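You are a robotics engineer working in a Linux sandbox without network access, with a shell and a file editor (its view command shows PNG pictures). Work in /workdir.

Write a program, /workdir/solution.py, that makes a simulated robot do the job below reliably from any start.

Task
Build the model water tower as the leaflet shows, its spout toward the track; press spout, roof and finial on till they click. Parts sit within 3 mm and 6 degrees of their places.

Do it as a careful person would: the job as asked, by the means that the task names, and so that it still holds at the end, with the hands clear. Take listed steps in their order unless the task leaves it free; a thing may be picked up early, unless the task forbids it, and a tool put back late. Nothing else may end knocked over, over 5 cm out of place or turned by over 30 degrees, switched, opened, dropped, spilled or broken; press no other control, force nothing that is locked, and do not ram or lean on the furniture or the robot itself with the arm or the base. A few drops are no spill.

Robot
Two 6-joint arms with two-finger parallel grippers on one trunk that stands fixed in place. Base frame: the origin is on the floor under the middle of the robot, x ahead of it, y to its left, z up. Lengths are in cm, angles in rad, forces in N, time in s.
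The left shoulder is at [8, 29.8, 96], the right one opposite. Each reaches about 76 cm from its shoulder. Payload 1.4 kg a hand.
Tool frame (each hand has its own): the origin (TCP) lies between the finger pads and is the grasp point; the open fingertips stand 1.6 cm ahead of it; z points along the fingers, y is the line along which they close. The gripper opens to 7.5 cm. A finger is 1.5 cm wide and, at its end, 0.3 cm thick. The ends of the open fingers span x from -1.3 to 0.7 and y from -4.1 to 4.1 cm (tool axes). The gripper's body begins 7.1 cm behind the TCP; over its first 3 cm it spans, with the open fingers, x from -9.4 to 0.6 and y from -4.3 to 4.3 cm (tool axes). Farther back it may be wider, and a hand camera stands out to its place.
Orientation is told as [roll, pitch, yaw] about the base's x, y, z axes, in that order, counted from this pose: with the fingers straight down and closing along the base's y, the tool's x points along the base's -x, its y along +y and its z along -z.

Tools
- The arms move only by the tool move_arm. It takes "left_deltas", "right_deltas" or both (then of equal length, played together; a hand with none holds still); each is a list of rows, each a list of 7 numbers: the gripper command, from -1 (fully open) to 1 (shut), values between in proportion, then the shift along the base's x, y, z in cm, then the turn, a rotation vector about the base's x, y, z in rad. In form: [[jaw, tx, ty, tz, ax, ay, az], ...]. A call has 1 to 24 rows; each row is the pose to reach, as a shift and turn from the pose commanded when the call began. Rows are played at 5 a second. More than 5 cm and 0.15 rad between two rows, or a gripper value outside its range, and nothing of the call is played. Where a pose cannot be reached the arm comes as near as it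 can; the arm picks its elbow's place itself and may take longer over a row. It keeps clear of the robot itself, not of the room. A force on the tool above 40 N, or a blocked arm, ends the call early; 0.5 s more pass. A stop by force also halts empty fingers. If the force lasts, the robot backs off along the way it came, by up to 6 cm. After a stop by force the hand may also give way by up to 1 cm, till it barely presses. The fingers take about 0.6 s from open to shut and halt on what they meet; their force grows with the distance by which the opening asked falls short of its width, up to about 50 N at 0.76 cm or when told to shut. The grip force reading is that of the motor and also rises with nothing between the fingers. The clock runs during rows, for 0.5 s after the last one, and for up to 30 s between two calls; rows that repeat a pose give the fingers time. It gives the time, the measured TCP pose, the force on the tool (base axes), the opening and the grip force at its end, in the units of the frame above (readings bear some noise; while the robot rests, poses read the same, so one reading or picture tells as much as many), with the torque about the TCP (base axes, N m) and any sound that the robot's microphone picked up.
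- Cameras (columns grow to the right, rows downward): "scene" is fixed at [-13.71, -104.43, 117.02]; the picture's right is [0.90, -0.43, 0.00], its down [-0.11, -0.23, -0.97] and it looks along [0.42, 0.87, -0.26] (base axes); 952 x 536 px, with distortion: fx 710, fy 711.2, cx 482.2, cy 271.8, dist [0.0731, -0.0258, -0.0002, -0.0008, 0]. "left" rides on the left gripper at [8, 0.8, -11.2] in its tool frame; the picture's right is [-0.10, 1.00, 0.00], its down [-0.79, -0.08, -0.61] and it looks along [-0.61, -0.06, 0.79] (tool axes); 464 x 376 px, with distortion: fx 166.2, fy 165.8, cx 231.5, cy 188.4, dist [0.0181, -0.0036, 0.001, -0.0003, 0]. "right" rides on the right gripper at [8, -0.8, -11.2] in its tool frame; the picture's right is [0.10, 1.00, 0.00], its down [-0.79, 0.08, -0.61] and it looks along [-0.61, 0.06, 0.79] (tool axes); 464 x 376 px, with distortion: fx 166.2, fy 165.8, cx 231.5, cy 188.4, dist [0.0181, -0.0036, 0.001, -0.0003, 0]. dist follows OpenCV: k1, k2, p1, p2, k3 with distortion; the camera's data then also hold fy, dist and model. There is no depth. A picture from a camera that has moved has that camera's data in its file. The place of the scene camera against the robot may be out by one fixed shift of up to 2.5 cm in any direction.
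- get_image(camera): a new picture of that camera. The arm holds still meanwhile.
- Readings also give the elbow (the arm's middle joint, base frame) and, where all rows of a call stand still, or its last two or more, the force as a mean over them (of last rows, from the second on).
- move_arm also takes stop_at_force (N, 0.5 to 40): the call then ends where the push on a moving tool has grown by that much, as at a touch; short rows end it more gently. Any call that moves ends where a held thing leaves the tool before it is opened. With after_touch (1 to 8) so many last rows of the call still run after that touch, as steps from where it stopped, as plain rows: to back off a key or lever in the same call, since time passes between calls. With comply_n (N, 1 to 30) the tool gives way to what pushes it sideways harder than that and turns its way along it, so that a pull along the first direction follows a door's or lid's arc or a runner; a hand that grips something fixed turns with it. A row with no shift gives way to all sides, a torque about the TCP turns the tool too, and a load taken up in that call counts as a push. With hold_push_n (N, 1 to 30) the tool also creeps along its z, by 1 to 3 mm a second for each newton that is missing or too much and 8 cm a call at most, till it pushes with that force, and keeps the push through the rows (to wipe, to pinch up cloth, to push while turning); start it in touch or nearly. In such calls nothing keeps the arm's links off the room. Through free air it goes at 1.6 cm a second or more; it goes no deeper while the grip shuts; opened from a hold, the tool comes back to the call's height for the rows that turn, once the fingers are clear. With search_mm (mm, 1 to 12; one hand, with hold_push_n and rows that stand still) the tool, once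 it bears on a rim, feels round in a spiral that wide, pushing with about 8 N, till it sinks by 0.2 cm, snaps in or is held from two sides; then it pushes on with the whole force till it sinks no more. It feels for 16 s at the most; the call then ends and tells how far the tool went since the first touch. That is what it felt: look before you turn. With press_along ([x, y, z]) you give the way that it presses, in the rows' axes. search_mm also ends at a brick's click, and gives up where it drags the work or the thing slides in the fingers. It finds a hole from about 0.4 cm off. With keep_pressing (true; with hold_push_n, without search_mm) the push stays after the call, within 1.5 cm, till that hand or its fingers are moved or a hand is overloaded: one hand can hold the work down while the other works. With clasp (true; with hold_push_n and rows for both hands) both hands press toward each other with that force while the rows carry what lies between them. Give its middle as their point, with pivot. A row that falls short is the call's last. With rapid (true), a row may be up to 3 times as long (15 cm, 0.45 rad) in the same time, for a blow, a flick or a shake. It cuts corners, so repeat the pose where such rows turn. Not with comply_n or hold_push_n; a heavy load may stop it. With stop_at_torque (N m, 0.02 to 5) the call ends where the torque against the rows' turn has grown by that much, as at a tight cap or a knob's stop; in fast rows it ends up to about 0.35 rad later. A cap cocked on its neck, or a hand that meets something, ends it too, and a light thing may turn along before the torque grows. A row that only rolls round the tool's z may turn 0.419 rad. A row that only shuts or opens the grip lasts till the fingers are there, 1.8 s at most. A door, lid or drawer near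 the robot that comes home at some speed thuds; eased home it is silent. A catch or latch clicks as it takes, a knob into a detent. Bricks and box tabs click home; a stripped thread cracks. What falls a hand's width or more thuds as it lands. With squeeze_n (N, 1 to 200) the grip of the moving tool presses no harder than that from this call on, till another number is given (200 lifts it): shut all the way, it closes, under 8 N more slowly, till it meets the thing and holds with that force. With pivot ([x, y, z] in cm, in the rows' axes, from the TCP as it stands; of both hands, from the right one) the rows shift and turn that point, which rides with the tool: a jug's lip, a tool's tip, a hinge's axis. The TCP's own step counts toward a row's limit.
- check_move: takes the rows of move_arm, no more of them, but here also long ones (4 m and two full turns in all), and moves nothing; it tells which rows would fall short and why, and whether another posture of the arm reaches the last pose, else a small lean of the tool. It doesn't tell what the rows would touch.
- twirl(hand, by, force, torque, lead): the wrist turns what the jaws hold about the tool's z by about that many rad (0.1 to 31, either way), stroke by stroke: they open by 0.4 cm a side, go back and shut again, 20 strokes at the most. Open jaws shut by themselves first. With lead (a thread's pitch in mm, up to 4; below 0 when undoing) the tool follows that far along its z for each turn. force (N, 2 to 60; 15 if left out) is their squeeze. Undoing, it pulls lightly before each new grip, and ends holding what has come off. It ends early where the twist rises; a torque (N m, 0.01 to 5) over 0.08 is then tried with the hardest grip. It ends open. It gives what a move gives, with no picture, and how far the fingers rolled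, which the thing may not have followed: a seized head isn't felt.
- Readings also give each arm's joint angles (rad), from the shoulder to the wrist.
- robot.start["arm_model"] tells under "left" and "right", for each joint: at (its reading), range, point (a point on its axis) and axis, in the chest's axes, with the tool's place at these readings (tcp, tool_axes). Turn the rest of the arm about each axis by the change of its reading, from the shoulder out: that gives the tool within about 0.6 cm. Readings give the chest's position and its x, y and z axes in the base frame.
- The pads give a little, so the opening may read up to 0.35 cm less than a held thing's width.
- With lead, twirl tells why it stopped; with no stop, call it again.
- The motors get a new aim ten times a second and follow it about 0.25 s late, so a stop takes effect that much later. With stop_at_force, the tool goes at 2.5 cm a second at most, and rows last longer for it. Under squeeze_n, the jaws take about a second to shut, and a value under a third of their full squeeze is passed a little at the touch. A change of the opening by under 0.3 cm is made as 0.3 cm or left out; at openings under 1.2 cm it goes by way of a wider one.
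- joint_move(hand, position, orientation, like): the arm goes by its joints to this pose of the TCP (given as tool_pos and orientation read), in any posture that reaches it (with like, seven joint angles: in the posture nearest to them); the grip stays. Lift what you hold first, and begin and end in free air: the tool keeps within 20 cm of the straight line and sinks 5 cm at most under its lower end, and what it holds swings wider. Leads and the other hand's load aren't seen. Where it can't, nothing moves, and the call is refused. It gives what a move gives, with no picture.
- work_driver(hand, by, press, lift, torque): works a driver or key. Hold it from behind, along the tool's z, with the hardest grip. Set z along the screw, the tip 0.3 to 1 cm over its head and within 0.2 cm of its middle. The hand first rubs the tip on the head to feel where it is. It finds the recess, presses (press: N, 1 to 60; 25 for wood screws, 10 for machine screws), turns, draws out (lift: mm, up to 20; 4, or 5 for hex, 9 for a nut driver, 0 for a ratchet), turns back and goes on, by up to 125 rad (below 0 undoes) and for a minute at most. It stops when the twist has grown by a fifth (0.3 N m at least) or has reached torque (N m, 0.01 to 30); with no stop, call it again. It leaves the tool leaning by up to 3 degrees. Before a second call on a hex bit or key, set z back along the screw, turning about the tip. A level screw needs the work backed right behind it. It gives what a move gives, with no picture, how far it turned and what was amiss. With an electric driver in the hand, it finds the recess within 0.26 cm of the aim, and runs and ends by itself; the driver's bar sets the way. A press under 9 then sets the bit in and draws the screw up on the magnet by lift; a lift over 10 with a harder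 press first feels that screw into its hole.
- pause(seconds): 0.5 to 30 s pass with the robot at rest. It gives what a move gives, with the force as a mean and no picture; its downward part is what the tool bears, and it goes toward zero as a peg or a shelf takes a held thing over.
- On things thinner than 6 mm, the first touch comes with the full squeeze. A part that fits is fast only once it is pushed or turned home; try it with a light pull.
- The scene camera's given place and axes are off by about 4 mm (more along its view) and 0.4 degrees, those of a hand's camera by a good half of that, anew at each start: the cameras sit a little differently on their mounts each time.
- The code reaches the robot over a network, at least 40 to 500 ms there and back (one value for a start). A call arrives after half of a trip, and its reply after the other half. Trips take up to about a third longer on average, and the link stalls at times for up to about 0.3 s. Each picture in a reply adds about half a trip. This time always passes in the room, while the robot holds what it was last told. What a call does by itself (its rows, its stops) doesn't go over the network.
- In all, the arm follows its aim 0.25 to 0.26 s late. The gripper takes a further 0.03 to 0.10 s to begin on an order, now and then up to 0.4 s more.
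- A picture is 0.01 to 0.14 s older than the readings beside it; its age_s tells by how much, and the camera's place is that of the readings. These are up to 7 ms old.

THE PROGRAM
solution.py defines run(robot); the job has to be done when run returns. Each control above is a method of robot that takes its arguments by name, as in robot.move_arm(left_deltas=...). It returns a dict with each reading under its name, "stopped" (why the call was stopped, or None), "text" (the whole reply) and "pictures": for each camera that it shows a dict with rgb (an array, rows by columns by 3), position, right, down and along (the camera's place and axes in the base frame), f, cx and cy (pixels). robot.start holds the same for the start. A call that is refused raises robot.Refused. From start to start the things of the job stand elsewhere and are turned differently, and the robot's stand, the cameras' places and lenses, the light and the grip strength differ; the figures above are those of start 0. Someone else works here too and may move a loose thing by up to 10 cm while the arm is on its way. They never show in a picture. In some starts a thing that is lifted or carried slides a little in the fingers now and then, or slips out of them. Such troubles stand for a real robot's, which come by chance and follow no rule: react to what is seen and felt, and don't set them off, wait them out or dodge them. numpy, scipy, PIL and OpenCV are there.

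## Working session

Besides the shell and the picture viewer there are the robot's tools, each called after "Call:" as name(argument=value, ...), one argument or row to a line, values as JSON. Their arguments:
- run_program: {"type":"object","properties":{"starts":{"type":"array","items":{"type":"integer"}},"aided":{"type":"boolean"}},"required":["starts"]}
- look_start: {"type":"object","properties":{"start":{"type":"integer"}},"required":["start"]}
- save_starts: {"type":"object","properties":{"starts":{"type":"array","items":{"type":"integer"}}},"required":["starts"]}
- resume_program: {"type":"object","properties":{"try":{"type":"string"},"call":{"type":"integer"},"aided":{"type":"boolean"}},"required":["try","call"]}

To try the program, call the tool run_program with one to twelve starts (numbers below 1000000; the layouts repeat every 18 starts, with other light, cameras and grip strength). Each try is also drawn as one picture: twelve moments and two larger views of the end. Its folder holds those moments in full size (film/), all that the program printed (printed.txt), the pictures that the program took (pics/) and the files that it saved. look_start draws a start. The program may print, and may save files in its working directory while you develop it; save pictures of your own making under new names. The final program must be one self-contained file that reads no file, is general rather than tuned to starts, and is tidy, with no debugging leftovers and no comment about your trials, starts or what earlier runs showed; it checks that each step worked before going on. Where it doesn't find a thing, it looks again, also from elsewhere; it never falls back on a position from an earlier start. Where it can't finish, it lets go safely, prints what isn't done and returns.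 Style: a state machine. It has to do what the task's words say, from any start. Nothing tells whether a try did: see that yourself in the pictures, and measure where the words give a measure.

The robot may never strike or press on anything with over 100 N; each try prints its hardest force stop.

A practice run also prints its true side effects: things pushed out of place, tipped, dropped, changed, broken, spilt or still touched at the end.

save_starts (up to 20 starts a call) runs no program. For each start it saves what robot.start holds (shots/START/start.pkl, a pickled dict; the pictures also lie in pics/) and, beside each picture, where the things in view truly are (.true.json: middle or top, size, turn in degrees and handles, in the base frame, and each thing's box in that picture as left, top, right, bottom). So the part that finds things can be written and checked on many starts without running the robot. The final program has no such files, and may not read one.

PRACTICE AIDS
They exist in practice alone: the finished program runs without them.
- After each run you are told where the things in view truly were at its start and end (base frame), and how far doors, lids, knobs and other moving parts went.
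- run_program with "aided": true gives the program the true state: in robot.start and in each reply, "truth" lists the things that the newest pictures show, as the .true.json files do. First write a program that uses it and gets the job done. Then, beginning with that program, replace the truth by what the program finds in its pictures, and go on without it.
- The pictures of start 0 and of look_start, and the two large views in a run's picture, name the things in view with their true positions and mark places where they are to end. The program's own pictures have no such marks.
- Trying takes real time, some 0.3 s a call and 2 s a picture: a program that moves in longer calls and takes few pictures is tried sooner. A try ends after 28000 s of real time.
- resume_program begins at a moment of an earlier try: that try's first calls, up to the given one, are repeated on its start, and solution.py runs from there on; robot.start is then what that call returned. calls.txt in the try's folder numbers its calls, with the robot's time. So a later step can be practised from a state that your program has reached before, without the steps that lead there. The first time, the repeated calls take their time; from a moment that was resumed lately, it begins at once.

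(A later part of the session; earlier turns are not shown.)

```bash
cd /workdir; cat src/i_hands.py
```

```text
from h_find import *

# ----------------------------------------------------------------------------
# The leaflet's steps
# ----------------------------------------------------------------------------
MOST_PRESSES = 4
CAPTURE = 0.085  # about how far off a part still finds its joint
AIMS = np.mgrid[-15:16, -15:16].reshape(2, -1).T * 0.04


class Step:
    """One part goes onto others: its origin comes to lie at point (in their frames), turned as the footing is.

    mouth is how deep the joint is, side where the part comes from, click whether it is pressed on.
    body is the one that has been put there; sat tells that it was seen to sit, checked that this still counts.
    misses are the offsets from the seat at which it missed the joint, watched the cameras that saw that,
    stops the heights read at the latest of them.
    """

    def __init__(self, world, part, onto, point, mouth, side=0.0, click=False):
        self.part, self.point, self.mouth, self.side, self.click = part, np.array(point, float), mouth, side, click
        self.footing, self.bases = world.footing, [body for body in world.bodies if body.part is onto]
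        self.base = self.bases[0] if len(self.bases) == 1 else self.footing
        self.anchors = list(dict.fromkeys(self.bases + [self.footing]))
        self.body, self.sat, self.checked, self.clicked = None, False, False, False
        self.presses, self.misses, self.watched, self.stops = 0, [], [], []

    @property
    def to_press(self):
        return self.click and not self.clicked and self.presses < MOST_PRESSES

    @property
    def done(self):
        return bool(self.body) and self.checked and not self.to_press

    @property
    def seat(self):
        return pose(self.footing.T[:3, :3], np.mean([apply(base.T, self.point) for base in self.bases], 0))

    @property
    def entry(self):
        return self.footing.T[:3, :3] @ [0, self.side, self.mouth + 1.7]

    def offset(self, body):
        """The nudge from the seat to the body, the part's symmetries apart."""
        off = min((gap(self.seat, body.pose @ twin) for twin in self.part.twins), key=lambda off: norm(off[3:]))
        return off * [1, 1, 1, 1, 1, not self.part.round]

    def sits(self, body):
        off, proud = self.offset(body), 0.15 * (self.click and not self.clicked)
        return norm(off[:2]) < 0.3 and -0.3 < off[2] < 0.25 + proud and norm(off[3:]) < 0.1 + proud

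    def chances(self, aims, doubt):
        """How likely the part is to go in at these offsets from the seat. The pictures place the joint with
        about the covariance doubt, but now and then much worse; the older a miss, the less it tells."""
        def near(offsets):
            return np.exp(-0.5 * cdist(np.reshape(offsets, (-1, 2)), AIMS, "sqeuclidean") / CAPTURE ** 2)

        odds = (2 + (AIMS @ np.linalg.inv(doubt) * AIMS).sum(1)) ** -1.7
        weights = 0.97 ** np.arange(len(self.misses), 0, -1)
        return near(aims) @ (odds * (1 - weights[:, None] * near(self.misses)).prod(0))


def leaflet_steps(world):
    return [Step(world, CASING, FOOTING, (0, 0, -0.8), 0.8),
            Step(world, BENT, FOOTING, (0, -2.1, -0.8), 0.8, side=-1.2),
            Step(world, BENT, FOOTING, (0, 2.1, -0.8), 0.8, side=1.2),
            Step(world, PLATFORM, BENT, (0, 0, BENT_HEIGHT), 0.62),
            Step(world, SPOUT, PLATFORM, (0, -3.9, 0.78), 0.87, click=True),
            Step(world, TANK, PLATFORM, (0, 0, 0.78), 0.72, side=0.6),
            Step(world, ROOF, TANK, (0, 0, 4.26), 0.7, click=True),
            Step(world, FINIAL, ROOF, (0, 0, 3.04), 0.46, click=True),
            Step(world, LADDER, FOOTING, (0, 3.7, -0.8), 0.8, side=1.2)]


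# ----------------------------------------------------------------------------
# Taking a part, setting it down, fitting it and pressing it home
# ----------------------------------------------------------------------------
JOINT_STIFFNESS = np.array([300, 355, 320, 15, 15, 12]) * 100.0  # N cm / rad
CLICK_FORCE = 30.0
OVERHANG = np.array([0, -2.5, 0])  # on the edge about which the platform tips under a load on the spout's peg
LOW_RISES = (0.3, 0.55, 0.85)


class Hands(Finder):
    """The moves that touch things. step is the leaflet's step in hand."""

    def __init__(self, robot):
        super().__init__(robot)
        self.steps, self.step = leaflet_steps(self), None

    def hear(self, arm, sound):
        """A snap tells that the nearest part that is to be pressed on has clicked home, a pop that it has come off."""
        steps = [step for step in self.steps
                 if step.click and step.clicked == (sound == "pop") and (step.body or step is self.step)]
        if steps:
            step = min(steps, key=lambda step: norm((step.seat - arm.tool)[:3, 3]))
            step.clicked, step.checked = sound == "snap", False

    def glide(self, arm, command, fastest):
        start = arm.sent
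        self.send(arm, eased(lambda s: between(start, command, s), fastest) + [command])

    def steer(self, arm, T, fastest):
        """Moves the command by as much as the tool lacks of T."""
        self.glide(arm, nudged(arm.sent, gap(arm.tool, T)), fastest)

    def settle(self, arm, command):
        """Comes down to the command from a little above and from one side,
        which takes up the joints' play always the same way."""
        start, above = arm.sent, shifted(command, 0.25 * Z)
        aside = arm.kin.forward(arm.kin.inverse(above) + [0.007, 0, 0, 0, 0, 0])
        rise = above[2, 3] - start[2, 3]
        rows = [shifted(start, rise * s * Z) for s in (0.5, 1) if rise > 0.4]
        rows += eased(lambda s: between(rows[-1] if rows else start, aside, s), 0.8)
        self.send(arm, rows + [aside, above, shifted(command, 0.1 * Z), command, command])

    def unload(self, arm):
        self.glide(arm, shifted(arm.sent, max(arm.read[2, 3] - arm.sent[2, 3], 0) * Z), 0.5)

    def withdraw(self, arm, opening, **options):
        self.set_jaws(arm, opening, **options)
        self.glide(arm, backed(arm.sent, STAND_OFF), 0.7)

    def keep_to(self, hold, tool):
        off = gap(hold.tool, tool)
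        if norm(off[:3]) > 0.7 or norm(off[3:]) > 0.15:
            raise Outdated("the plan for the %s hand is out of date" % hold.arm.name)

    # -- taking and leaving
    def reach(self, body, hold):
        """Brings the open fingers to the hold, steering by the hand's pictures."""
        arm, bodies = hold.arm, [body.base] * (body.base in self.parts) + self.stack(body)

        def goal():
            return body.pose @ hold.twin @ hold.grip

        def check(look):
            """Gives how far the tool is from the goal; none, if it is nearly there and a touch holds it back."""
            touches = arm.blocked
            if touches:
                self.glide(arm, arm.read, 0.5)
            look([arm], bodies)
            self.keep_to(hold, goal())
            away = norm(gap(arm.tool, goal())[:3])
            if touches and away > 0.8:
                raise Trouble("something is in the way of the %s hand" % arm.name)
            return 0 if touches else away

        self.approach(arm, backed(goal(), STAND_OFF), bodies, hold.opening)
        self.keep_to(hold, goal())
        self.travel(arm, backed(goal(), STAND_OFF), hold.opening)
        check(self.expect)
        self.straight(arm, backed(goal(), 1.5))
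        check(self.look)
        for _ in range(3):
            self.steer(arm, goal(), 0.6)
            if check(self.look) < 0.12:
                break
        print("  grasp error", gap(arm.tool, goal()))  #DBG

    def grasp(self, body, hold):
        arm = hold.arm
        self.reach(body, hold)
        held, asked = inv(arm.tool) @ body.pose, hold.grip[:3, 1]
        axes = [asked] if body.part.round else [sense * pinch[1] for pinch in body.part.pinches for sense in (1, -1)]
        closing = max(axes, key=asked.dot)
        twist, centred = angle(asked, closing), pose(turn_onto((held @ hold.twin)[:3, :3] @ closing, Y)) @ held
        centred[1, 3] -= apply(centred @ hold.twin, hold.grip[:3, 3])[1]
        self.set_jaws(arm, 0, squeeze_n=15)
        self.set_jaws(arm, 0, squeeze_n=200)
        print("  shut", arm.width, hold.width, arm.force)  #DBG
        if not -0.4 < arm.width - hold.width < 0.2 + twist or arm.width < 0.05:
            self.withdraw(arm, max(hold.opening, arm.width + 0.6))
            self.loosen(body, body.leeway)
            raise Trouble("the fingers did not shut on the %s as they should" % body.name)
        self.stow_riders(body)
        self.put(body, centred, spread([0.12, 0.05, 0.12], [0.02, 0.04, 0.02 + twist / 2]), arm)

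    def take(self, body, hold):
        self.grasp(body, hold)
        body.visited.append(hold.spot.T)
        self.glide(hold.arm, shifted(hold.arm.sent, hold.spot.entry), 0.5)
        self.look([hold.arm], [body])

    def release(self, body, hold):
        self.unload(hold.arm)
        self.let_go(body)
        self.loosen(body, spread(0.08, 0.03))
        self.withdraw(hold.arm, hold.opening)

    def set_down(self, body, hold):
        arm = hold.arm

        def tool(height):
            return shifted(hold.spot.T, height * Z) @ hold.twin @ inv(body.T)

        self.travel(arm, tool(2.5))
        self.look([arm], [body])
        self.keep_to(hold, tool(0))
        self.straight(arm, tool(0.6))
        self.look([arm], [body])
        self.settle(arm, nudged(arm.sent, gap(arm.tool, tool(0.25))))
        self.steer(arm, tool(-0.3), 0.15)
        print("  lowered", gap(arm.sent, arm.read)[:3], arm.force, gap(tool(0), arm.tool))  #DBG
        self.release(body, hold)

    # -- fitting
    def watch(self, arm, step, tools):
        """Brings the other arm's camera to where it best sees the held part over its seat,
        clear of this arm's tool poses to come."""
        other, joints = self.other(arm), [arm.joints(T, -1) for T in tools]
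        room = Room(self, other)
        for q in joints:
            room.add_arm(arm, q, min(arm.width + 1.5, OPEN))
        with self.supposing({arm: (joints[0], arm.width)}):
            cameras = [(arm, arm.camera)] + step.watched
            T = self.viewpoint(room, arm.load, step.anchors, step.seat[:3, 3] + step.mouth * Z, cameras, LOW_RISES)
        if T is None:
            self.park(other)
        else:
            self.travel(other, T, OPEN)

    def look_both(self, arm, bodies):
        return self.expect([self.other(arm), arm], bodies)

    def peck(self, arm, step, free):
        """Lowers the held part, which has so much free way to the joint's mouth; tells whether it went in.
        It must sink deeper than where it was stopped before: about as deep as the joint is, or else visibly."""
        body, hover, level = arm.load, arm.sent, arm.read[2, 3] - free
        for over in (0.15, 0.4, 0.7):
            self.glide(arm, shifted(hover, -(free + over) * Z), 0.5)
            print("     over", over, "sunk %.2f" % (level - arm.read[2, 3]), arm.force)  #DBG
            if level - arm.read[2, 3] > 0.3:
                self.glide(arm, shifted(hover, -(free + step.mouth + 0.3) * Z), 0.4)
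                print("     home sunk %.2f" % (level - arm.read[2, 3]), arm.force, arm.read[2, 3], step.stops)  #DBG
                if np.median(step.stops or np.inf) - arm.read[2, 3] > step.mouth / 4:
                    if level - arm.read[2, 3] > step.mouth - 0.25 - 0.1 * step.click:
                        return True
                    self.loosen(body, spread(0.1, 0.02))
                    self.look_both(arm, step.bases + [body])
                    print("     seen sunk %.2f" % (step.mouth - step.offset(body)[2]))  #DBG
                    if step.offset(body)[2] < 0.58 * step.mouth:
                        return True
                break
        step.stops.append(arm.read[2, 3])
        return False

    def peck_lightly(self, arm, step, free):
        """The same over the platform's overhang, which gives way unfelt: there the pictures tell of a touch."""
        body, platform, hover, level = arm.load, self.platform, arm.sent, self.platform.T
        tipping = carry(platform.centre - apply(level, OVERHANG)) @ np.r_[0, 0, 0, level[:3, 0]]
        for over in np.arange(0.05, step.mouth + 0.2, 0.12):
            self.glide(arm, shifted(hover, -(free + over) * Z), 0.2)
            self.loosen(platform, 0.06 ** 2 * np.outer(tipping, tipping))
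            self.look_both(arm, [platform, body])
            tipped, sunk = gap(level, platform.T)[3:] @ tipping[3:], step.mouth - step.offset(body)[2]
            print("     over %.2f sunk %.2f tipped %.3f" % (over, sunk, tipped), arm.force)  #DBG
            if tipped > 0.05 or sunk > step.mouth - 0.25:
                break
        self.loosen(platform, (0.01 + tipped ** 2) * np.outer(tipping, tipping))
        self.tie(platform, None, level, spread(0.1, [0.01, 0.01, 0.03]))
        return sunk > 0.3

    def fit(self, body, hold, step):
        """Brings the held body over its seat and puts it in."""
        arm, both = hold.arm, step.bases + [body]

        def tool(shift=0 * Z):
            return shifted(step.seat, shift) @ hold.twin @ inv(body.T)

        def above(height, aim=(0, 0)):
            return tool(np.append(aim, step.mouth + height))

        def check():
            self.look_both(arm, both)
            self.keep_to(hold, tool())
            if arm.blocked:
                raise Trouble("the %s meets something above its seat" % body.name)

        def hover(command, last):
            """From the command that was meant for the aim last, gets the part just over a promising place.
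            Gives the corrected command and its aim."""
            info = sum(self.promise(each, each.camera, body, step.anchors, body.pose[:3, 3]) for each in self.arms)
            doubt = np.linalg.inv(info + np.linalg.inv(spread(0.2, 0.05)))[:2, :2] + 0.04 ** 2 * np.eye(2)
            chances = step.chances(AIMS, doubt)
            aim = AIMS[chances.argmax()]
            command = shifted(command, np.append(aim - last, 0))
            for _ in range(5):
                self.settle(arm, command)
                check()
                command = nudged(command, 0.6 * gap(arm.tool, above(0.25, aim)))
                print("  hover", aim, step.offset(body))  #DBG
                if step.chances(step.offset(body)[:2], doubt)[0] > 0.7 * chances.max():
                    break
            return command, aim

        self.sway(0.1)
        self.approach(arm, tool(step.entry), both)
        self.travel(arm, tool(step.entry))
        peck, step.stops = self.peck_lightly if step.part is SPOUT else self.peck, []
        for _ in range(3):
            self.watch(arm, step, [above(0.3), backed(tool(), STAND_OFF)])
            if norm(gap(arm.tool, tool(step.entry))[:3]) > 3:
                self.travel(arm, tool(step.entry))
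            check()
            self.straight(arm, above(0.9))
            check()
            self.settle(arm, nudged(arm.sent, gap(arm.tool, above(0.45))))
            check()
            command, aim = nudged(arm.sent, gap(arm.tool, above(0.25))), np.zeros(2)
            for _ in range(4):
                command, aim = hover(command, aim)
                offset = step.offset(body)
                went_in = peck(arm, step, offset[2] - step.mouth)
                self.loosen(body, spread(0.02, 0.006))
                self.loosen(self.footing, SLID / 100)
                self.sway(0.15)
                if went_in or step.clicked:
                    return
                step.misses.append(offset[:2])
            step.watched = step.watched[-1:] + [(self.other(arm), self.other(arm).camera)]
            self.straight(arm, above(1.2))
            self.loosen(body, spread(0.06, 0.02))
        raise Trouble("the %s does not go in" % body.name)

    def straighten(self, arm, step):
        """With the top of the tower in hand, moves it till the trestle stands upright."""
        self.unload(arm)
        for _ in range(3):
            self.look([self.other(arm), arm], [self.platform] + step.bases)
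            print("  lean %.2f" % self.lean)  #DBG
            if abs(self.lean) < 0.15:
                break
            self.glide(arm, shifted(arm.sent, -self.lean * self.footing.T[:3, 1]), 0.15)
            self.sway(self.lean)

    # -- pressing
    def bear(self, arm, point):
        """Bears straight down at point, harder and harder, till a click is heard; then eases off the same way.
        Each joint is commanded as far beyond its place as it gives under that force."""
        start = arm.read

        def command(force):
            q = arm.kin.inverse(shifted(start, min(arm.read[2, 3] - start[2, 3], 0) * Z))
            points, axes, _ = arm.chain(q)
            return arm.kin.forward(q - force * np.cross(axes, point - points)[:, 2] / JOINT_STIFFNESS)

        commands = []
        for force in np.arange(4, CLICK_FORCE + 4, 4):
            commands.append(command(force))
            self.glide(arm, commands[-1], 0.4)
            drift = gap(start, arm.read)
            print("     bear", arm.name, force, arm.force, drift)  #DBG
            if self.step.clicked or arm.force[2] > CLICK_FORCE or norm(drift[:2]) > 0.7 or drift[2] < -2:
                break
        self.send(arm, commands[::-1] + commands[:1])
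        self.sway(0.2)

    def pinch_home(self, body, hold):
        """Shuts the fingers on the body and the platform under it, harder and harder, till a click is heard or
        they close too far, which tips the platform. The body settles anew on its peg after each pinch.
        The click fixes its turn, so while it is askew it first gets only light pinches."""
        arm, step = hold.arm, self.step
        for attempt in range(4):
            self.reach(self.platform, hold)
            print("     askew %.3f" % step.offset(body)[5])  #DBG
            askew = attempt < 2 and abs(step.offset(body)[5]) > 0.06
            for squeeze in (4,) if askew else (12, 25, 40):
                self.set_jaws(arm, 0, squeeze_n=squeeze)
                print("     pinch", squeeze, arm.width, hold.width, arm.force)  #DBG
                over = step.clicked or arm.width < hold.width - 0.33
                if over:
                    break
            self.withdraw(arm, hold.opening, squeeze_n=200)
            self.loosen(body, body.leeway)
            if over:
                break
        self.sway(0.3)
```

```bash
cd /workdir; cat src/f_move.py
```

```text
from e_world import *
import copy
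import itertools
import re
from scipy.sparse.csgraph import dijkstra
from scipy.spatial.distance import cdist

# ----------------------------------------------------------------------------
# Keeping clear, and getting from one pose to another
# ----------------------------------------------------------------------------
ROBOT_PLATE = Shape(9).box((-20, 18.5), 84, (74, 85.5), BLACK, 0).done()
JOINT_SWEEP = np.array([40, 35, 30, 22, 18, 10])
LINK_RADII = np.array([4.4] * 6 + [4.2] * 6 + [3.8, 3.6, 4.1, 3.5])
ARMS_APART = 1.8


def link_spheres(points, axes, T, wrist_in_tool):
    """The middles of spheres that cover the upper arm, the forearm and the wrist."""
    shoulder, elbow, pitch = points[1:4]
    crook = elbow + 4.5 * np.cross(unit(pitch - elbow), axes[1])
    wrist = apply(T, wrist_in_tool)
    motor = unit(points[4] - wrist)
    return np.vstack([np.linspace(shoulder, elbow, 6), np.linspace(crook, pitch, 6), wrist, (wrist + pitch) / 2,
                      wrist + 5.6 * motor, (wrist + pitch) / 2 + 4 * motor])


class Room:
    """What one arm has to keep clear of. With partner, that includes the other arm where it now stands.
    spikes are points on the slender parts, which could pass between the points of the gripper's body."""

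    def __init__(self, world, arm, but=(), partner=True):
        other = world.other(arm)
        self.arm, self.wall, self.floor = arm, world.wall, TABLE_Z
        self.things = [(ROBOT_PLATE, np.eye(4))] + [(b.shape, b.pose) for b in world.known(but)
                                                    if not b.holder or (partner and b.holder is other)]
        self.spheres = np.zeros((0, 3))
        self.spikes = np.vstack([self.spheres] + [apply(b.T, b.part.skin) for b in world.known(but)
                                                  if b.part in (BENT, LADDER, SPOUT, FINIAL) and not b.holder])
        if partner:
            self.add_arm(other, other.q, other.width)

    def add_arm(self, other, q, width):
        points, axes, T = other.chain(q)
        self.spheres = np.vstack([self.spheres, link_spheres(points, axes, T, other.kin.wrist_in_tool)])
        self.things.append((hand_shape(round(width, 1), True), T))

    def clearance(self, q, width, load=None):
        """The least distance of the arm at the joint readings q from anything; load is a part and its grip."""
        joints, axes, T = self.arm.chain(q)
        links = link_spheres(joints, axes, T, self.arm.kin.wrist_in_tool)
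        local, radii = HAND_POINTS + np.outer(HAND_SIDES * width / 2, Y), HAND_RADII
        if load:
            local = np.vstack([local, apply(load[1], load[0].skin[::2])])
            radii = np.pad(radii, (0, len(local) - len(radii)), constant_values=0.1)
        hand = apply(T, local)
        points, radii = np.vstack([hand, links[3:]]), np.r_[radii, LINK_RADII[3:]]
        least = min((points[:, 2] - radii).min() - self.floor, self.wall - (points[:, 1] + radii).max())
        low, high = points.min(0) - 7, points.max(0) + 7
        for shape, place in self.things:
            middle = apply(place, shape.centre)
            if (middle + shape.radius > low).all() and (middle - shape.radius < high).all():
                least = min(least, (shape.distance(place, points) - radii).min())
        spikes = apply(inv(T), self.spikes)
        spikes = spikes[(np.abs(spikes - [0, 0, -9]) < [13, 9, 6]).all(1)]
        if len(spikes):
            distances = hand_shape(round(width, 1), True).distance(np.eye(4), spikes)
            least = min(least, (distances - 0.8 * allowance(spikes)).min())
        least = min(least, (cdist(hand[::3], links[:10]) - LINK_RADII[:10]).min() + 1)
        if len(self.spheres):
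            apart = cdist(points, self.spheres).reshape(len(points), -1, len(LINK_RADII)) - LINK_RADII
            least = min(least, (apart.min((1, 2)) - radii).min() - ARMS_APART)
        return float(least)

    def path(self, start, goal, width, load, rng):
        """Joint readings from start to goal, between which straight runs of the joints keep clear; else None.
        The harder the way is to find, the less room it has to leave."""
        arm, ends, nodes = self.arm, np.array([start, goal]), [start, goal]
        tools = [arm.chain(q)[2] for q in ends]
        room = lru_cache(maxsize=None)(lambda q: self.clearance(np.array(q), width, load))
        least = np.array([min(0.6 * room(tuple(q)), room(tuple(q)) - 0.1) for q in ends])

        def free(q):
            away = np.linalg.norm((ends - q) * JOINT_SWEEP, axis=1)
            return room(tuple(q)) >= min(margin, (least + 0.055 * margin * away).min())

        def open_way(a, b):
            n = math.ceil(norm((b - a) * JOINT_SWEEP) / min(margin, 1.5)) + 1
            return all(free(q) for q in np.linspace(a, b, n + 1)[1:-1][rng.permutation(n - 1)])

        for effort, margin in ((0, 2.2), (20, 2.2), (60, 2.2), (60, 1.4), (150, 0.9)):
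            vias = [shifted(backed(T, back), up * Z) for T in tools if not effort
                    for up, back in ((4, 0), (0, 4), (0, 9), (9, 0), (6, 6), (16, 0), (14, 8))]
            for i in range(effort):
                midway = arm.chain(start + (goal - start) * rng.uniform(-0.1, 1.1, 6))[2]
                for T, far in ((midway, 1), (backed(tools[i % 2], 2), rng.uniform(0.1, 1))):
                    vias.append(nudged(T, far * rng.normal([-2, 0, 10, 0, 0, 0], [6, 6, 6, 0.3, 0.3, 0.4])))
            nodes += [q for q in (arm.joints(T, 0.02) for T in vias) if q is not None and free(q)]
            cost = (cdist(nodes * JOINT_SWEEP, nodes * JOINT_SWEEP) + 6) ** (1.0 if effort < 50 else 1.3)
            for _ in range(300):
                before, route = dijkstra(cost, indices=0, return_predecessors=True)[1], [1]
                if before[1] < 0:
                    break
                while route[0]:
                    route.insert(0, before[route[0]])
                blocked = next(((i, j) for i, j in zip(route, route[1:]) if not open_way(nodes[i], nodes[j])), None)
                if blocked is None:
                    return [nodes[i] for i in route]
                cost[blocked] = cost[blocked[::-1]] = 0


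def backed(T, distance):
    return shifted(T, -distance * T[:3, 2])


def eased(at_share, fastest, n=1):
    """At least n poses along at_share(0..1), slow at both ends and with no step too long for a row."""
    while True:
        s = np.arange(n + 1) / n
        poses = [at_share(share) for share in 0.3 * s + 0.7 * s * s * (3 - 2 * s)]
        steps = np.array([gap(a, b) for a, b in zip(poses, poses[1:])])
        over = (np.linalg.norm(steps.reshape(-1, 2, 3), axis=2) / [fastest, 0.135]).max()
        if over <= 1:
            return poses[1:]
        n = max(n + 1, int(n * over * 0.9))


class Mover(World):
    """The world with the moves that go through free air."""

    def __init__(self, robot):
        super().__init__(robot)
        self.wall = max(47.0, self.arms[0].tool[1, 3] + 8)

    def hear(self, arm, sound):
        """A sound was heard while the arm moved."""

    def send(self, arm, poses, **options):
        reply = arm.play(poses, **options)
        self.moved(arm)
        for sound in re.findall(r"\b(?:snap|pop)\b", reply["text"].partition("heard")[2]):
            self.hear(arm, sound)
        if arm.load and (arm.width < arm.load_width - 0.4 or arm.width < 0.04):
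            body = arm.load
            self.let_go(body)
            if not body.base:
                self.lose(body)
            raise Missing(body)
        if reply["stopped"]:
            raise Trouble("the %s arm was stopped: %s" % (arm.name, reply["stopped"]))

    def command(self, arm, T):
        """The pose that the motors should read for the tool to be truly at T."""
        q = arm.joints(T, -0.02)
        if q is None:
            raise Trouble("the %s arm cannot reach there" % arm.name)
        return arm.kin.forward(q)

    def straight(self, arm, T, fastest=1.0):
        start, goal = arm.sent, self.command(arm, T)
        self.send(arm, eased(lambda s: between(start, goal, s), fastest))

    def set_jaws(self, arm, opening, **options):
        arm.opening = min(opening, OPEN)
        self.send(arm, [arm.sent] * 3, **options)

    def load_of(self, arm):
        return (arm.load.part, arm.load.T) if arm.load else None

    def run_joints(self, arm, route, opening):
        """Runs the joints through the route, setting the opening on its last leg; tells whether the tool arrived."""
        for a, b in zip(route, route[1:]):
            if b is route[-1] and opening is not None:
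                arm.opening = min(opening, OPEN)
            rows = 1 + int(np.abs(b - a).max() / 0.14)
            self.send(arm, eased(lambda s: arm.kin.forward(a + (b - a) * s), 3.0 if arm.load else 4.0, rows))
            if arm.lags:
                self.send(arm, [arm.sent] * 4)
            if arm.lags:
                print("   FELL SHORT", arm.name, arm.q, gap(arm.read, arm.sent), arm.robot.last[-300:])  #DBG
                arm.sent = arm.read
                return False
        return True

    def travel(self, arm, T, opening=None, ask=True):
        """Takes the tool to T along a clear way; with ask, the other arm steps aside if it must."""
        goal, load, other = arm.joints(T, -0.02), self.load_of(arm), self.other(arm)
        if goal is None:
            raise Trouble("the %s arm cannot reach there" % arm.name)
        width, room = max(arm.width, opening or 0), Room(self, arm)
        if width > arm.width + 0.5 and room.clearance(arm.q, width) < 1.5 and room.clearance(goal, arm.width) > 1:
            self.travel(arm, T, None, ask)
            return self.set_jaws(arm, opening)
        alone = Room(self, arm, partner=False).clearance(goal, width, load)
        hemmed = ask and not other.load and room.clearance(goal, width, load) < min(1.0, alone - 0.01)
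        route = None if hemmed else room.path(arm.q, goal, width, load, self.rng)
        if route is None or not self.run_joints(arm, route, opening):
            if not ask:
                raise Trouble("there is no clear way for the %s arm" % arm.name)
            self.park(other, False)
            self.travel(arm, T, opening, False)

    def park(self, arm, ask=True):
        T = pose(HAND_DOWN, [29, 31 * arm.side, 100])
        if norm(gap(arm.tool, T)) > 2:
            self.travel(arm, T, None, ask)

    def hold_up(self, arm):
        """Takes the held body to a near place in free air, where the other hand can see between the fingers."""
        room, load, start = Room(self, arm, partner=False), self.load_of(arm), arm.tool
        x, y = start[0, 3], np.clip(start[1, 3], -16, 16)
        tools = [pose(rot(turn * Z) @ start[:3, :3], place) for turn in np.arange(-3, 4) / 2
                 for place in itertools.product((x, x - 9), (y, y - 11, y + 11), (83, 89, 95))]

        def cost(T):
            hidden = abs(T[:3, 1] @ unit(self.other(arm).foot[:3, 3] - T[:3, 3]))
            return norm(gap(start, T) * [1, 1, 1, 3, 3, 3]) + 40 * hidden / arm.load.shape.radius

        for T in sorted(tools, key=cost):
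            if arm.slack(T) > 0.1 and room.clearance(arm.joints(T), arm.width, load) > 4:
                return self.travel(arm, T)

    def approach(self, arm, T, bodies, opening=None):
        """On a long way to T, halts short of it to see that the bodies have not been moved meanwhile."""
        halt = shifted(backed(T, 5), 3 * Z)
        q, width = arm.joints(halt, 0.03), max(arm.width, opening or 0)
        far = norm(arm.tool[:3, 3] - T[:3, 3]) > 6
        if far and q is not None and Room(self, arm).clearance(q, width, self.load_of(arm)) > 1.5:
            self.travel(arm, halt, opening)
            self.expect([arm], bodies)

    def expect(self, arms, bodies):
        """Looks, and makes sure that the bodies are there; the footing stands for all that is built on it."""
        built = [body for body in bodies if body in self.stack(self.footing)]
        views = self.look(arms, [self.footing] * bool(built) + bodies)
        for body in [self.footing] * bool(built) + [body for body in bodies if body not in built]:
            if self.absent(views, body):
                raise Trouble("the %s has slid in the fingers" % body.name) if body.holder else Missing(body)
        return views

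    # -- where to look from
    def promise(self, arm, camera, body, anchors, point):
        """The information that the arm's camera is likely to give, from the pose camera, on a nudge of the body
        about point: against the anchors, if there are any."""
        view, other = copy.copy(arm.lens), self.other(arm)
        view.T = camera
        hands = [(hand_shape(round(other.width, 1), True), other.tool, 0.3),
                 (hand_shape(round(arm.width, 1) if arm.load else OPEN), camera @ inv(arm.mount), 0.12)]
        infos = [Edges(view, each.shape, each.pose, self.scene([each]), hands).promise(each.pose, point)
                 + 0.01 * np.eye(6) for each in [body] + anchors]
        return np.linalg.inv(np.linalg.inv(infos[0]) + np.linalg.inv(sum(infos[1:]))) if anchors else infos[0]

    def viewpoint(self, room, body, anchors, point, cameras, rises):
        """A tool pose, clear in the room, whose view from one of these rises above the level best adds to
        what the cameras (pairs of arm and pose) tell of the body near point."""
        arm, options, axis = room.arm, [], body.pose[:3, 2]
        known = np.linalg.inv(spread(0.3, 0.1)) + sum(self.promise(*each, body, anchors, point) for each in cameras)
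        known[3:, 3:] += 1e4 * body.part.round * np.outer(axis, axis)
        weights = np.array([1, 1, 0.5, 2, 2, 2])
        for azimuth, rise in itertools.product(np.arange(16) * np.pi / 8, rises):
            ray, info = rot(Z * azimuth) @ rot(Y * rise) @ X, None
            turns = [rot(ray * roll) @ turn_onto([0, -0.42, 1], ray) for roll in np.arange(8) * np.pi / 4]
            for reach in (16, 20, 25, 32):
                tools = np.array([pose(R, point - ray * reach) for R in turns]) @ inv(arm.mount)
                tools = tools[arm.slack(tools) > 0.1]
                if len(tools) and info is None:
                    info = self.promise(arm, pose(turns[0], point - ray * 20), body, anchors, point)
                for T in tools:
                    doubt = weights @ np.linalg.inv(known + info * (20 / reach) ** 3).diagonal()
                    options.append((math.log(doubt) + 0.003 * norm((arm.joints(T) - arm.q) * JOINT_SWEEP), T))
        options.sort(key=lambda option: option[0])
        return next((T for _, T in options if room.clearance(arm.joints(T), OPEN) > 2.0), None)

    def close_view(self, body, views, rises, focus=(), anchors=(), floor=TABLE_Z):
        """The view that adds most to these views of the body, by the nearest free hand, which keeps above floor."""
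        cameras = [(view.arm, view.T) for view in views]
        for arm in sorted(self.arms, key=lambda arm: norm(body.centre - arm.foot[:3, 3])):
            room = Room(self, arm, partner=bool(self.other(arm).load))
            room.floor = floor
            T = None if arm.load else self.viewpoint(room, body, list(anchors), body.centre, cameras, rises)
            if T is not None:
                self.travel(arm, T, OPEN)
                return self.look([arm], focus)[0]
        raise Trouble("no hand can get a close look at the %s" % body.name)

    def overview(self, shaken):
        """Views of the whole table from above; with shaken, from somewhat other places."""
        views = []
        for arm, (outer, inner) in zip(self.arms, ((32, 10), (-30, -8))):
            self.park(self.other(arm))
            for x, y, lean in ((35, outer, 0), (47, outer, 0.35), (47, inner, 0.35), (35, inner, 0)):
                yaw = 0.6 * math.atan2(y - arm.foot[1, 3], x - arm.foot[0, 3])
                T = pose(rot(Z * yaw) @ rot(-Y * lean) @ HAND_DOWN, [x, y, 90])
                T = nudged(T, shaken * self.rng.uniform([-5, -7, 0, -0.2, -0.1, -0.5], [1, 7, 3, 0.2, 0.1, 0.5]))
                room, load = Room(self, arm), self.load_of(arm)
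                for place in (shifted(T, up * Z) for up in (0, 3, 6, 9, 12)):
                    q = arm.joints(place, 0.03)
                    if q is not None and room.clearance(q, OPEN, load) > 2.5:
                        self.travel(arm, place, None if load else OPEN)
                        views.append(self.photograph(arm))
                        break
        return views
```

```bash
cd /workdir; cat src/h_find.py
```

```text
from g_grasp import *
from scipy.spatial.transform import Rotation

# ----------------------------------------------------------------------------
# Finding things: colours propose poses, edges confirm them
# ----------------------------------------------------------------------------
TONES = np.array([[1 / 3, 1, -0.5], [1 / 3, 0, 1], [1 / 3, -1, -0.5]], np.float32)


def tones(rgb):
    """Lightness, warmth and greenness, on scales that light and exposure only shift."""
    return np.log(np.asarray(rgb, np.float32) + 8) @ TONES


def misfit(seen, expected, shade, cast=0.035):
    """From 0 to 1: how unlike the tones seen are those expected, allowing that much for shade and colour cast."""
    off, cast = seen - expected, cast + 0.1 * np.abs(expected[..., 1])
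    d = (off[..., 0] / shade) ** 2 + (off[..., 1] / cast) ** 2 + (2 * off[..., 2] / cast) ** 2
    return d / (d + 4)


def local_median(image, window):
    """The median of an image of tones, about zero, over so many pixels each way."""
    coded = np.clip(image[::2, ::2] * [80, 160, 320] + 128.5, 0, 255).astype(np.uint8)
    median = (cv2.medianBlur(coded, 2 * min(60, int(window / 4) + 1) + 1) - 128.0) / [80, 160, 320]
    return cv2.resize(median.astype(np.float32), image.shape[1::-1])


class Tints:
    """A view's tones, and for each pixel how strange it is beside the known scene and beside its surroundings.
    size (cm) is that of the largest thing that is looked for."""

    def __init__(self, view, scene, hands, size):
        self.view = view
        uv = np.mgrid[0.5:view.size[0]:2, 0.5:view.size[1]:2].T
        rays, ground = view.rays(uv).reshape(-1, 3), view.on_level(uv, TABLE_Z)
        depth, colour, normal = cast_scene(scene, self.eye, rays)
        for shape, T, grow in hands:
            depth[np.isfinite(shape.cast(T, self.eye, rays, grow + 0.1)[0])] = 0
        self.depth, level = depth.reshape(uv.shape[:2]), tones(TABLE_GREY)
        expected = tones(shaded(np.where(np.isnan(colour), TABLE_GREY, colour), normal)).reshape(ground.shape)
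        seen, free = tones(view.smooth), self.depth > 0
        small = cv2.resize(seen, free.shape[::-1], interpolation=cv2.INTER_AREA)
        table = (small - expected)[free & (np.abs(ground[..., :2] - [43, 3]) < [23, 38]).all(-1)]
        table = table if len(table) > 300 else (small - expected)[free]
        white = np.median(table[table[:, 1] < np.percentile(table[:, 1], 60)], 0)
        off, window = small - expected - white, 1.2 * size * self.scale
        plain = free & (np.abs(off[..., 1]) < 0.15)
        light = (white + local_median(off * plain[..., None], window)).astype(np.float32)
        self.small = small - light
        self.strange = misfit(self.small, level + local_median((self.small - level) * free[..., None], window), 0.13)
        shade = np.where(np.abs(expected - level).max(-1) < 0.01, np.float32(0.13), np.float32(0.3))
        for step in ((0, 0), (0, 1), (0, -1), (1, 0), (-1, 0)):
            shifted_scene = np.roll(expected, step, (0, 1)), np.roll(shade, step, (0, 1))
            self.strange = np.minimum(self.strange, misfit(self.small, *shifted_scene))
        self.layers = np.dstack([seen - cv2.resize(light, view.size), cv2.resize(self.strange, view.size)])
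        du, dv = view.du / (view.smooth + 20), view.dv / (view.smooth + 20)
        grain = np.dstack([(du * du - dv * dv).sum(2), 2 * (du * dv).sum(2)])
        self.ridges = cv2.GaussianBlur(grain / ((du * du + dv * dv).sum(2, keepdims=True) + 0.004), (0, 0), 1.1)

    @property
    def eye(self):
        return self.view.T[:3, 3]

    @property
    def scale(self):
        """Pixels for a centimetre on the table."""
        return self.view.focal[0] / max(self.eye[2] - TABLE_Z, 12)

    def shows(self, points):
        """The points' pixels, and whether each is in sight."""
        uv = self.view.project(points)
        depth = lookup(self.depth, uv / 2 - 0.25, cv2.INTER_NEAREST)
        return uv, self.view.inside(uv, 0) & (depth > np.linalg.norm(points - self.eye, axis=-1) - 0.3)

    def blobs(self, colour, radius, points):
        """How much each point looks like the middle of a patch of that colour and radius."""
        gain = self.strange - np.minimum(misfit(self.small, tones(colour), 0.25),
                                         misfit(self.small, tones(np.multiply(colour, 0.5)), 0.3, 0.06))
        gain = np.maximum(gain, -0.1) * (self.depth > 0)
        gain = cv2.GaussianBlur(gain.astype(np.float32), (0, 0), 0.25 * radius * self.scale)
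        uv, shown = self.shows(points)
        return lookup(gain, uv / 2 - 0.25) * shown

    def agreement(self, part, poses):
        """For each pose: how much better the part explains the pixels that it covers, and how many those are."""
        points, normals, colours = part.speckles
        turns = poses[:, :3, :3].transpose(0, 2, 1)
        points, normals = points @ turns + poses[:, None, :3, 3], normals @ turns
        back = self.eye - points
        cover = (normals * back).sum(-1) * self.view.focal.prod() / (back * back).sum(-1) ** 1.5
        which, speckle = np.nonzero(cover > 0)
        uv, shown = self.shows(points[which, speckle])
        cover, layers = cover[which, speckle] * shown, lookup(self.layers, uv)
        facing = unit(normals[which, speckle])
        steep = np.minimum(1 - facing[:, 2], 1)
        gain = layers[:, 3] - misfit(layers[:, :3], tones(shaded(colours[speckle], facing)), 0.22 + 0.15 * steep,
                                     0.035 + 0.05 * steep)
        return np.array([np.bincount(which, weights, len(poses)) for weights in (gain * cover, cover)])

    def alignment(self, edges, poses):
        """For each pose: how many of the edges run along ridges of the picture."""
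        step = len(edges.local) // 70 + 1
        uv = self.view.project(edges.local[::step] @ poses[:, :3, :3].transpose(0, 2, 1) + poses[:, None, :3, 3])
        nu, nv = edges.normals[::step].T
        along = (lookup(self.ridges, uv) * np.column_stack([nu * nu - nv * nv, 2 * nu * nv])).sum(-1)
        return (along * self.view.inside(uv)) @ edges.weights[::step] * step


def agreement(tints, part, poses):
    return np.hstack([sum(tint.agreement(part, poses[i:i + 500]) for tint in tints) for i in range(0, len(poses), 500)])


def refine(tints, part, T, cov, rng, ground=None):
    """The pose near T, within the spread cov about the part's middle, whose colours and outline agree best."""
    root, centre = np.linalg.cholesky(cov + 1e-12 * np.eye(6)), part.shape.centre
    cover, outlines = agreement(tints, part, T[None])[1, 0], []
    for tint in tints:
        edges = Edges(tint.view, part.shape, T)
        edges.weights *= tint.shows(apply(T, edges.local))[1]
        outlines.append(edges)
    best = np.vstack([np.zeros(6), rng.normal(size=(249, 6)) * rng.uniform(0.4, 1.2, (249, 1))])
    for _ in range(8):
        nudges = best @ root.T
        poses = np.tile(np.eye(4), (len(best), 1, 1))
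        poses[:, :3, :3] = Rotation.from_rotvec(nudges[:, 3:]).as_matrix() @ T[:3, :3]
        poses[:, :3, 3] = apply(T, centre) + nudges[:, :3] - poses[:, :3, :3] @ centre
        score = agreement(tints, part, poses)[0] - 0.004 * cover * (best ** 2).sum(1)
        score += 12 * sum(tint.alignment(edges, poses) for tint, edges in zip(tints, outlines))
        if ground:
            score -= 0.4 * cover * np.maximum(ground.lift(part, poses) - 0.1, 0)
        order = np.argsort(-score)[:20]
        elite = best[order]
        scatter = np.linalg.cholesky(0.7 * np.cov(elite.T) + 1e-4 * np.eye(6))
        best = np.vstack([elite, np.repeat(elite[:10], 10, 0) + rng.normal(size=(100, 6)) @ scatter.T])
    return poses[order[0]]


class Finder(Mover):
    def tints(self, views, size, but=()):
        found = []
        for view in views:
            with self.recalling(view):
                found.append(Tints(view, self.scene(but), self.hands(view.arm), size))
        return found

    def absent(self, views, body):
        """In deep shade the edges of a part are lost, but not its colour."""
        if not super().absent(views, body) or body.holder or not body.part.pinches:
            return super().absent(views, body)
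        gain, cover = agreement(self.tints(views, 7, [body]), body.part, body.pose[None])[:, 0]
        print("      colour", body.name, gain / (cover + 1e-6))  #DBG
        return gain < 0.13 * cover

    def clearest(self, tints, point, count):
        """So many of the views that show the point's surroundings, the nearest first; with no count, all views."""
        around = point + 1.5 * np.vstack([np.eye(3), -np.eye(3)[:2]])
        merits = [(tint.shows(around)[1].mean() / norm(point - tint.eye) ** 2, tint) for tint in tints]
        return [tint for merit, tint in sorted(merits, key=lambda pair: -pair[0])[:count] if merit > 0 or not count]

    def suspects(self, part, tints, ground):
        """For each place where the part's colour shows: the views of it, and likely poses there, the best first."""
        points, normals, colours = part.speckles
        main = (colours == part.shape.colours[0]).all(1)
        areas = np.linalg.norm(normals[main], axis=1)
        anchor, radius = areas @ points[main] / areas.sum(), math.sqrt(areas.sum() / 16)
        rests = [shifted(T, -apply(T, anchor) * [1, 1, 0]) for T, _ in part.rests]
        rises = {round(apply(T, anchor)[2] / 1.5) * 1.5 or 0.8 for T in rests}
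        spots = np.array([ground.points + rise * Z for rise in rises])
        heat = sum(tint.blobs(part.shape.colours[0], radius, spots) for tint in tints).max(0)
        if part.pinches and self.leaflet.T is not None:
            across, behind, _ = apply(inv(self.leaflet.T), ground.points).transpose(2, 0, 1)
            heat[(behind > -1.5) & (np.abs(across) < 22)] = 0
        steps = (0.2 * radius + 0.15) * np.vstack([np.zeros(3), ring(1, 0, 6), ring(2, 0, 12)])
        found, hottest = [], abs(heat.max())
        while len(found) < 6 and heat.max() > 0.25 * hottest:
            peak = ground.points[np.unravel_index(heat.argmax(), heat.shape)]
            heat[np.linalg.norm((ground.points - peak)[..., :2], axis=-1) < 1.5 * radius + 1.5] = 0
            seeing, seeds = self.clearest(tints, peak + Z, 3 if part.pinches else None), []
            for rest in rests if seeing else []:
                yaws = np.arange(0, 2 * np.pi / (len(part.twins) if abs(rest[2, 2]) > 0.99 else 1) - 0.01, np.pi / 10)
                if part.faces_robot:
                    yaws = np.linspace(-0.6, 0.6, 5) - np.pi / 2
                poses = np.array([at(*(peak + step)[:2], 0, yaw) @ rest for yaw in yaws for step in steps])
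                poses[:, 2, 3] += ground.lift(part, poses)
                score = agreement(seeing, part, poses)[0].reshape(len(yaws), -1)
                top = score.max(1) * (1.3 if rest[2, 2] > 0.9 else 1)
                seeds += [(top[i], poses[i * len(steps) + score[i].argmax()])
                          for i in np.flatnonzero((top >= np.roll(top, 1)) & (top >= np.roll(top, -1)))]
            found.append((seeing, [T for _, T in sorted(seeds, key=lambda seed: -seed[0])]))
        return found

    def confirm(self, body, tints):
        """Fits the body to the views in turn. Gives the share of its edges found, and a weight of evidence."""
        fits = []
        for tint in tints:
            with self.recalling(tint.view):
                cov = self.sighting(tint.view, body, body.centre)[1]
                vague = math.sqrt(np.trace(cov[:3, :3])) > 0.8
                hint = (refine([tint], body.part, body.pose, cov, self.rng), spread(0.5, 0.04)) if vague else None
                fits.append(self.measure(tint.view, body, hint))
        found = sum(fit.count * fit.match * (1 if fit.good else 0.6) for fit in fits)
        count = sum(fit.count for fit in fits)
        gain, cover = agreement(tints, body.part, body.pose[None])[:, 0]
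        self.notes.append((round(found - 0.3 * count + 0.05 * gain), body.name, body.centre, body.T[:3, 2], " ".join("%.2f/%.0f%s" % (f.match, f.count, "" if f.good else "!") for f in fits)))  #DBG
        return found / (count + 5) * (gain > 0.03 * cover), found - 0.3 * count + 0.05 * gain

    def ground(self, body, area):
        """What the body may lie on within the area (two corners)."""
        under = self.landmarks + self.stack(self.footing)[1:] if body.part.pinches else []
        return Ground([(each.shape, each.T) for each in self.known(self.stack(body)) if each in under], *area)

    def beneath(self, body):
        return self.ground(body, (body.centre[:2] - body.shape.radius, body.centre[:2] + body.shape.radius))

    def weigh(self, body, tints, trust, finds, toll=0.0, least=0.38):
        """Tries the body's pose against the views, and adds what comes of it to the finds if it is borne out.
        Then returns to the first of the finds, which is the state before the search. Gives the weight of evidence."""
        match, merit = self.confirm(body, tints) if tints else (0, 0)
        merit = trust * merit * (0.3 if any(norm(body.centre - decoy) < 2 for decoy in body.decoys) else 1) - toll
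        if match > least and (body.holder or self.beneath(body).lift(body.part, body.T[None])[0] > -1.5):
            finds.append((merit, self.snapshot()))
        self.restore(finds[0][1])
        return merit

    def adopt(self, finds):
        merit, best = max(finds, key=lambda find: find[0])
        [print("      found" if merit else "      NOT found", *note) for note in sorted(self.notes, key=lambda n: -n[0])[:2 * (len(self.notes) > 0 and "rack" not in self.notes[0][1] and self.notes[0][1] not in ("footing", "leaflet"))]]  #DBG
        self.restore(best)
        return merit > 0

    def locate_held(self, body, views):
        """Looks for the held body, which may have slid along the pads and swung about them."""
        arm, finds, tints = body.holder, [(0.0, self.snapshot())], self.tints(views, 7, [body])
        self.notes = []  #DBG
        slid = turned(arm.tool[:3, :3]) @ (9 * SLIPPED + spread(0.15, 0.02)) @ turned(arm.tool[:3, :3]).T
        self.weigh(body, tints, 1.1, finds)
        print("      believed", *self.notes[0])  #DBG
        for swing in (0, 0, -0.3, 0.3, -0.6, 0.6, -1, 1, -1.5, 1.5):
            T = refine(tints, body.part, arm.tool @ pose(rot(swing * Y)) @ body.T, slid, self.rng)
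            toll = 2 + 8 * angle(T[:3, 2], body.pose[:3, 2])
            self.put(body, inv(arm.tool) @ T, spread([0.3, 0.15, 0.3], 0.06), arm)
            self.weigh(body, tints, 1, finds, toll)
        return self.adopt(finds)

    def slots(self, body):
        """The poses in the rack's free slots for such a body."""
        poses = [self.trestle_rack.T @ T for part, T in RACK_SLOTS if part is body.part]
        return [T for T in poses if all(norm((T - other.pose)[:3, 3]) > 2 for other in self.known([body]))]

    def locate(self, body, views, area, seats):
        """Looks for the body where it is believed to be, in the seats and in the area; tells whether it is found."""
        part, finds, tried = body.part, [(0.0, self.snapshot())], []
        self.notes = []  #DBG
        tints, ground = self.tints(views, 7 if part.pinches else 22, self.stack(body)), self.ground(body, area)
        if body.T is not None:
            self.weigh(body, self.clearest(tints, body.centre, 4), 1.2, finds, least=0.31)
            print("      believed", *self.notes[:1])  #DBG
        for seat in seats:
            self.put(body, seat, spread(0.15, 0.03))
            self.weigh(body, self.clearest(tints, body.centre, 4), 1.2, finds)
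        if part.pinches:
            rough, fine = spread([0.1 * part.shape.radius + 0.1] * 2 + [0.3], 0.1), spread([0.3, 0.3, 0.2], 0.08)
        else:
            rough = spread([0.01 * part.shape.radius ** 2] * 2 + [0.01], [0.001, 0.001, 0.12])
            fine = spread([3, 3, 0.02], [0.001, 0.001, 0.1])
        places = self.suspects(part, tints, ground)
        merits = np.zeros(len(places))
        for turn, (i, (seeing, poses)) in itertools.product(range(10 if part.pinches else 4), enumerate(places)):
            weak = turn >= (2 if part.pinches else 1) and merits[i] < 0.5 * max(merit for merit, _ in finds)
            if turn >= len(poses) or weak or (turn >= 4 and merits[i] <= 0):
                continue
            T = refine(seeing, part, poses[turn], rough, self.rng, ground)
            if not any(part.alike(T, other) for other in tried):
                tried.append(T)
                self.put(body, T, fine)
                merits[i] = max(merits[i], self.weigh(body, seeing, 1.15 if T[2, 2] > 0.9 else 1, finds))
        return self.adopt(finds)

    def rest(self, body):
        """Takes in that the body rests on level ground, where that agrees with what was seen of it."""
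        part, T, middle = body.part, body.T, body.centre
        ups = np.array([T[:3, :3] @ twin[:3, :3] @ rest[2, :3] for rest, _ in part.rests for twin in part.twins])
        R = turn_onto(ups[ups[:, 2].argmax()], Z) @ T[:3, :3]
        flat = pose(R, middle - R @ part.shape.centre)
        lowest, levels = apply(flat, part.shape.vertices)[:, 2].min(), self.beneath(body).points[..., 2].ravel()
        flat[2, 3] += levels[np.abs(levels - lowest).argmin()] - lowest
        noise = spread([50, 50, 0.04], [0.015, 0.015, 5])
        noise[3:, 3:] += part.round * np.outer(T[:3, 2], T[:3, 2])
        A, H, off = carry(T[:3, 3] - middle), self.body_rates(body, T[:3, 3]), gap(T, flat)
        noise = A @ noise @ A.T
        print("      rest", body.name, carry(middle - T[:3, 3]) @ off, off @ np.linalg.solve(H @ self.cov @ H.T + noise, off))  #DBG
        if off @ np.linalg.solve(H @ self.cov @ H.T + noise, off) < 12:
            self.tie(body, None, flat, noise)

    def siding(self, view, casing):
        """The casing has fine lines all over its sides but for a plain band at its foot.
        Gives the view's evidence that it is believed the right way up (above zero) or upside down."""
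        evidence = 0.0
        with self.recalling(view):
            eye, length = view.T[:3, 3], casing.shape.high[2]
            along, across = np.mgrid[0.3:0.86:0.05, -0.7:0.71:0.07]
            for face in (casing.pose @ twin for twin in casing.part.twins):
                energies, areas = [], []
                for z in (along, length - along):
                    points = apply(face, np.dstack([np.ones_like(z), across, z]))
                    rays, reach = unit(points - eye).reshape(-1, 3), np.linalg.norm(points - eye, axis=-1).ravel()
                    shown = view.inside(view.project(points)).ravel() & (rays @ face[:3, 0] < -0.45)
                    for shape, T, *_ in self.scene([casing]) + self.hands(view.arm):
                        shown &= shape.cast(T, eye, rays, 0.15)[0] > reach - 0.4
                    pixels = [view.project(points + step * face[:3, 2]) for step in (-0.13, 0, 0.13)]
                    below, on, above = (lookup(view.rgb, uv, cv2.INTER_CUBIC).sum(-1) for uv in pixels)
                    dark = ndimage.gaussian_filter1d((below + above) / (2 * on + 1) - 1, 1.5, axis=1).ravel()
                    energies.append(np.mean(np.minimum(dark[shown] ** 2, 0.02)) if shown.mean() > 0.6 else np.nan)
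                    areas.append(cv2.contourArea(pixels[1][[0, 0, -1, -1], [0, -1, -1, 0]].astype(np.float32)))
                if np.isfinite(energies).all():
                    print("      siding", np.sqrt(energies), np.round(areas))  #DBG
                    evidence += (energies[1] - energies[0]) / sum(energies) * min(areas) / 100
        return evidence
```

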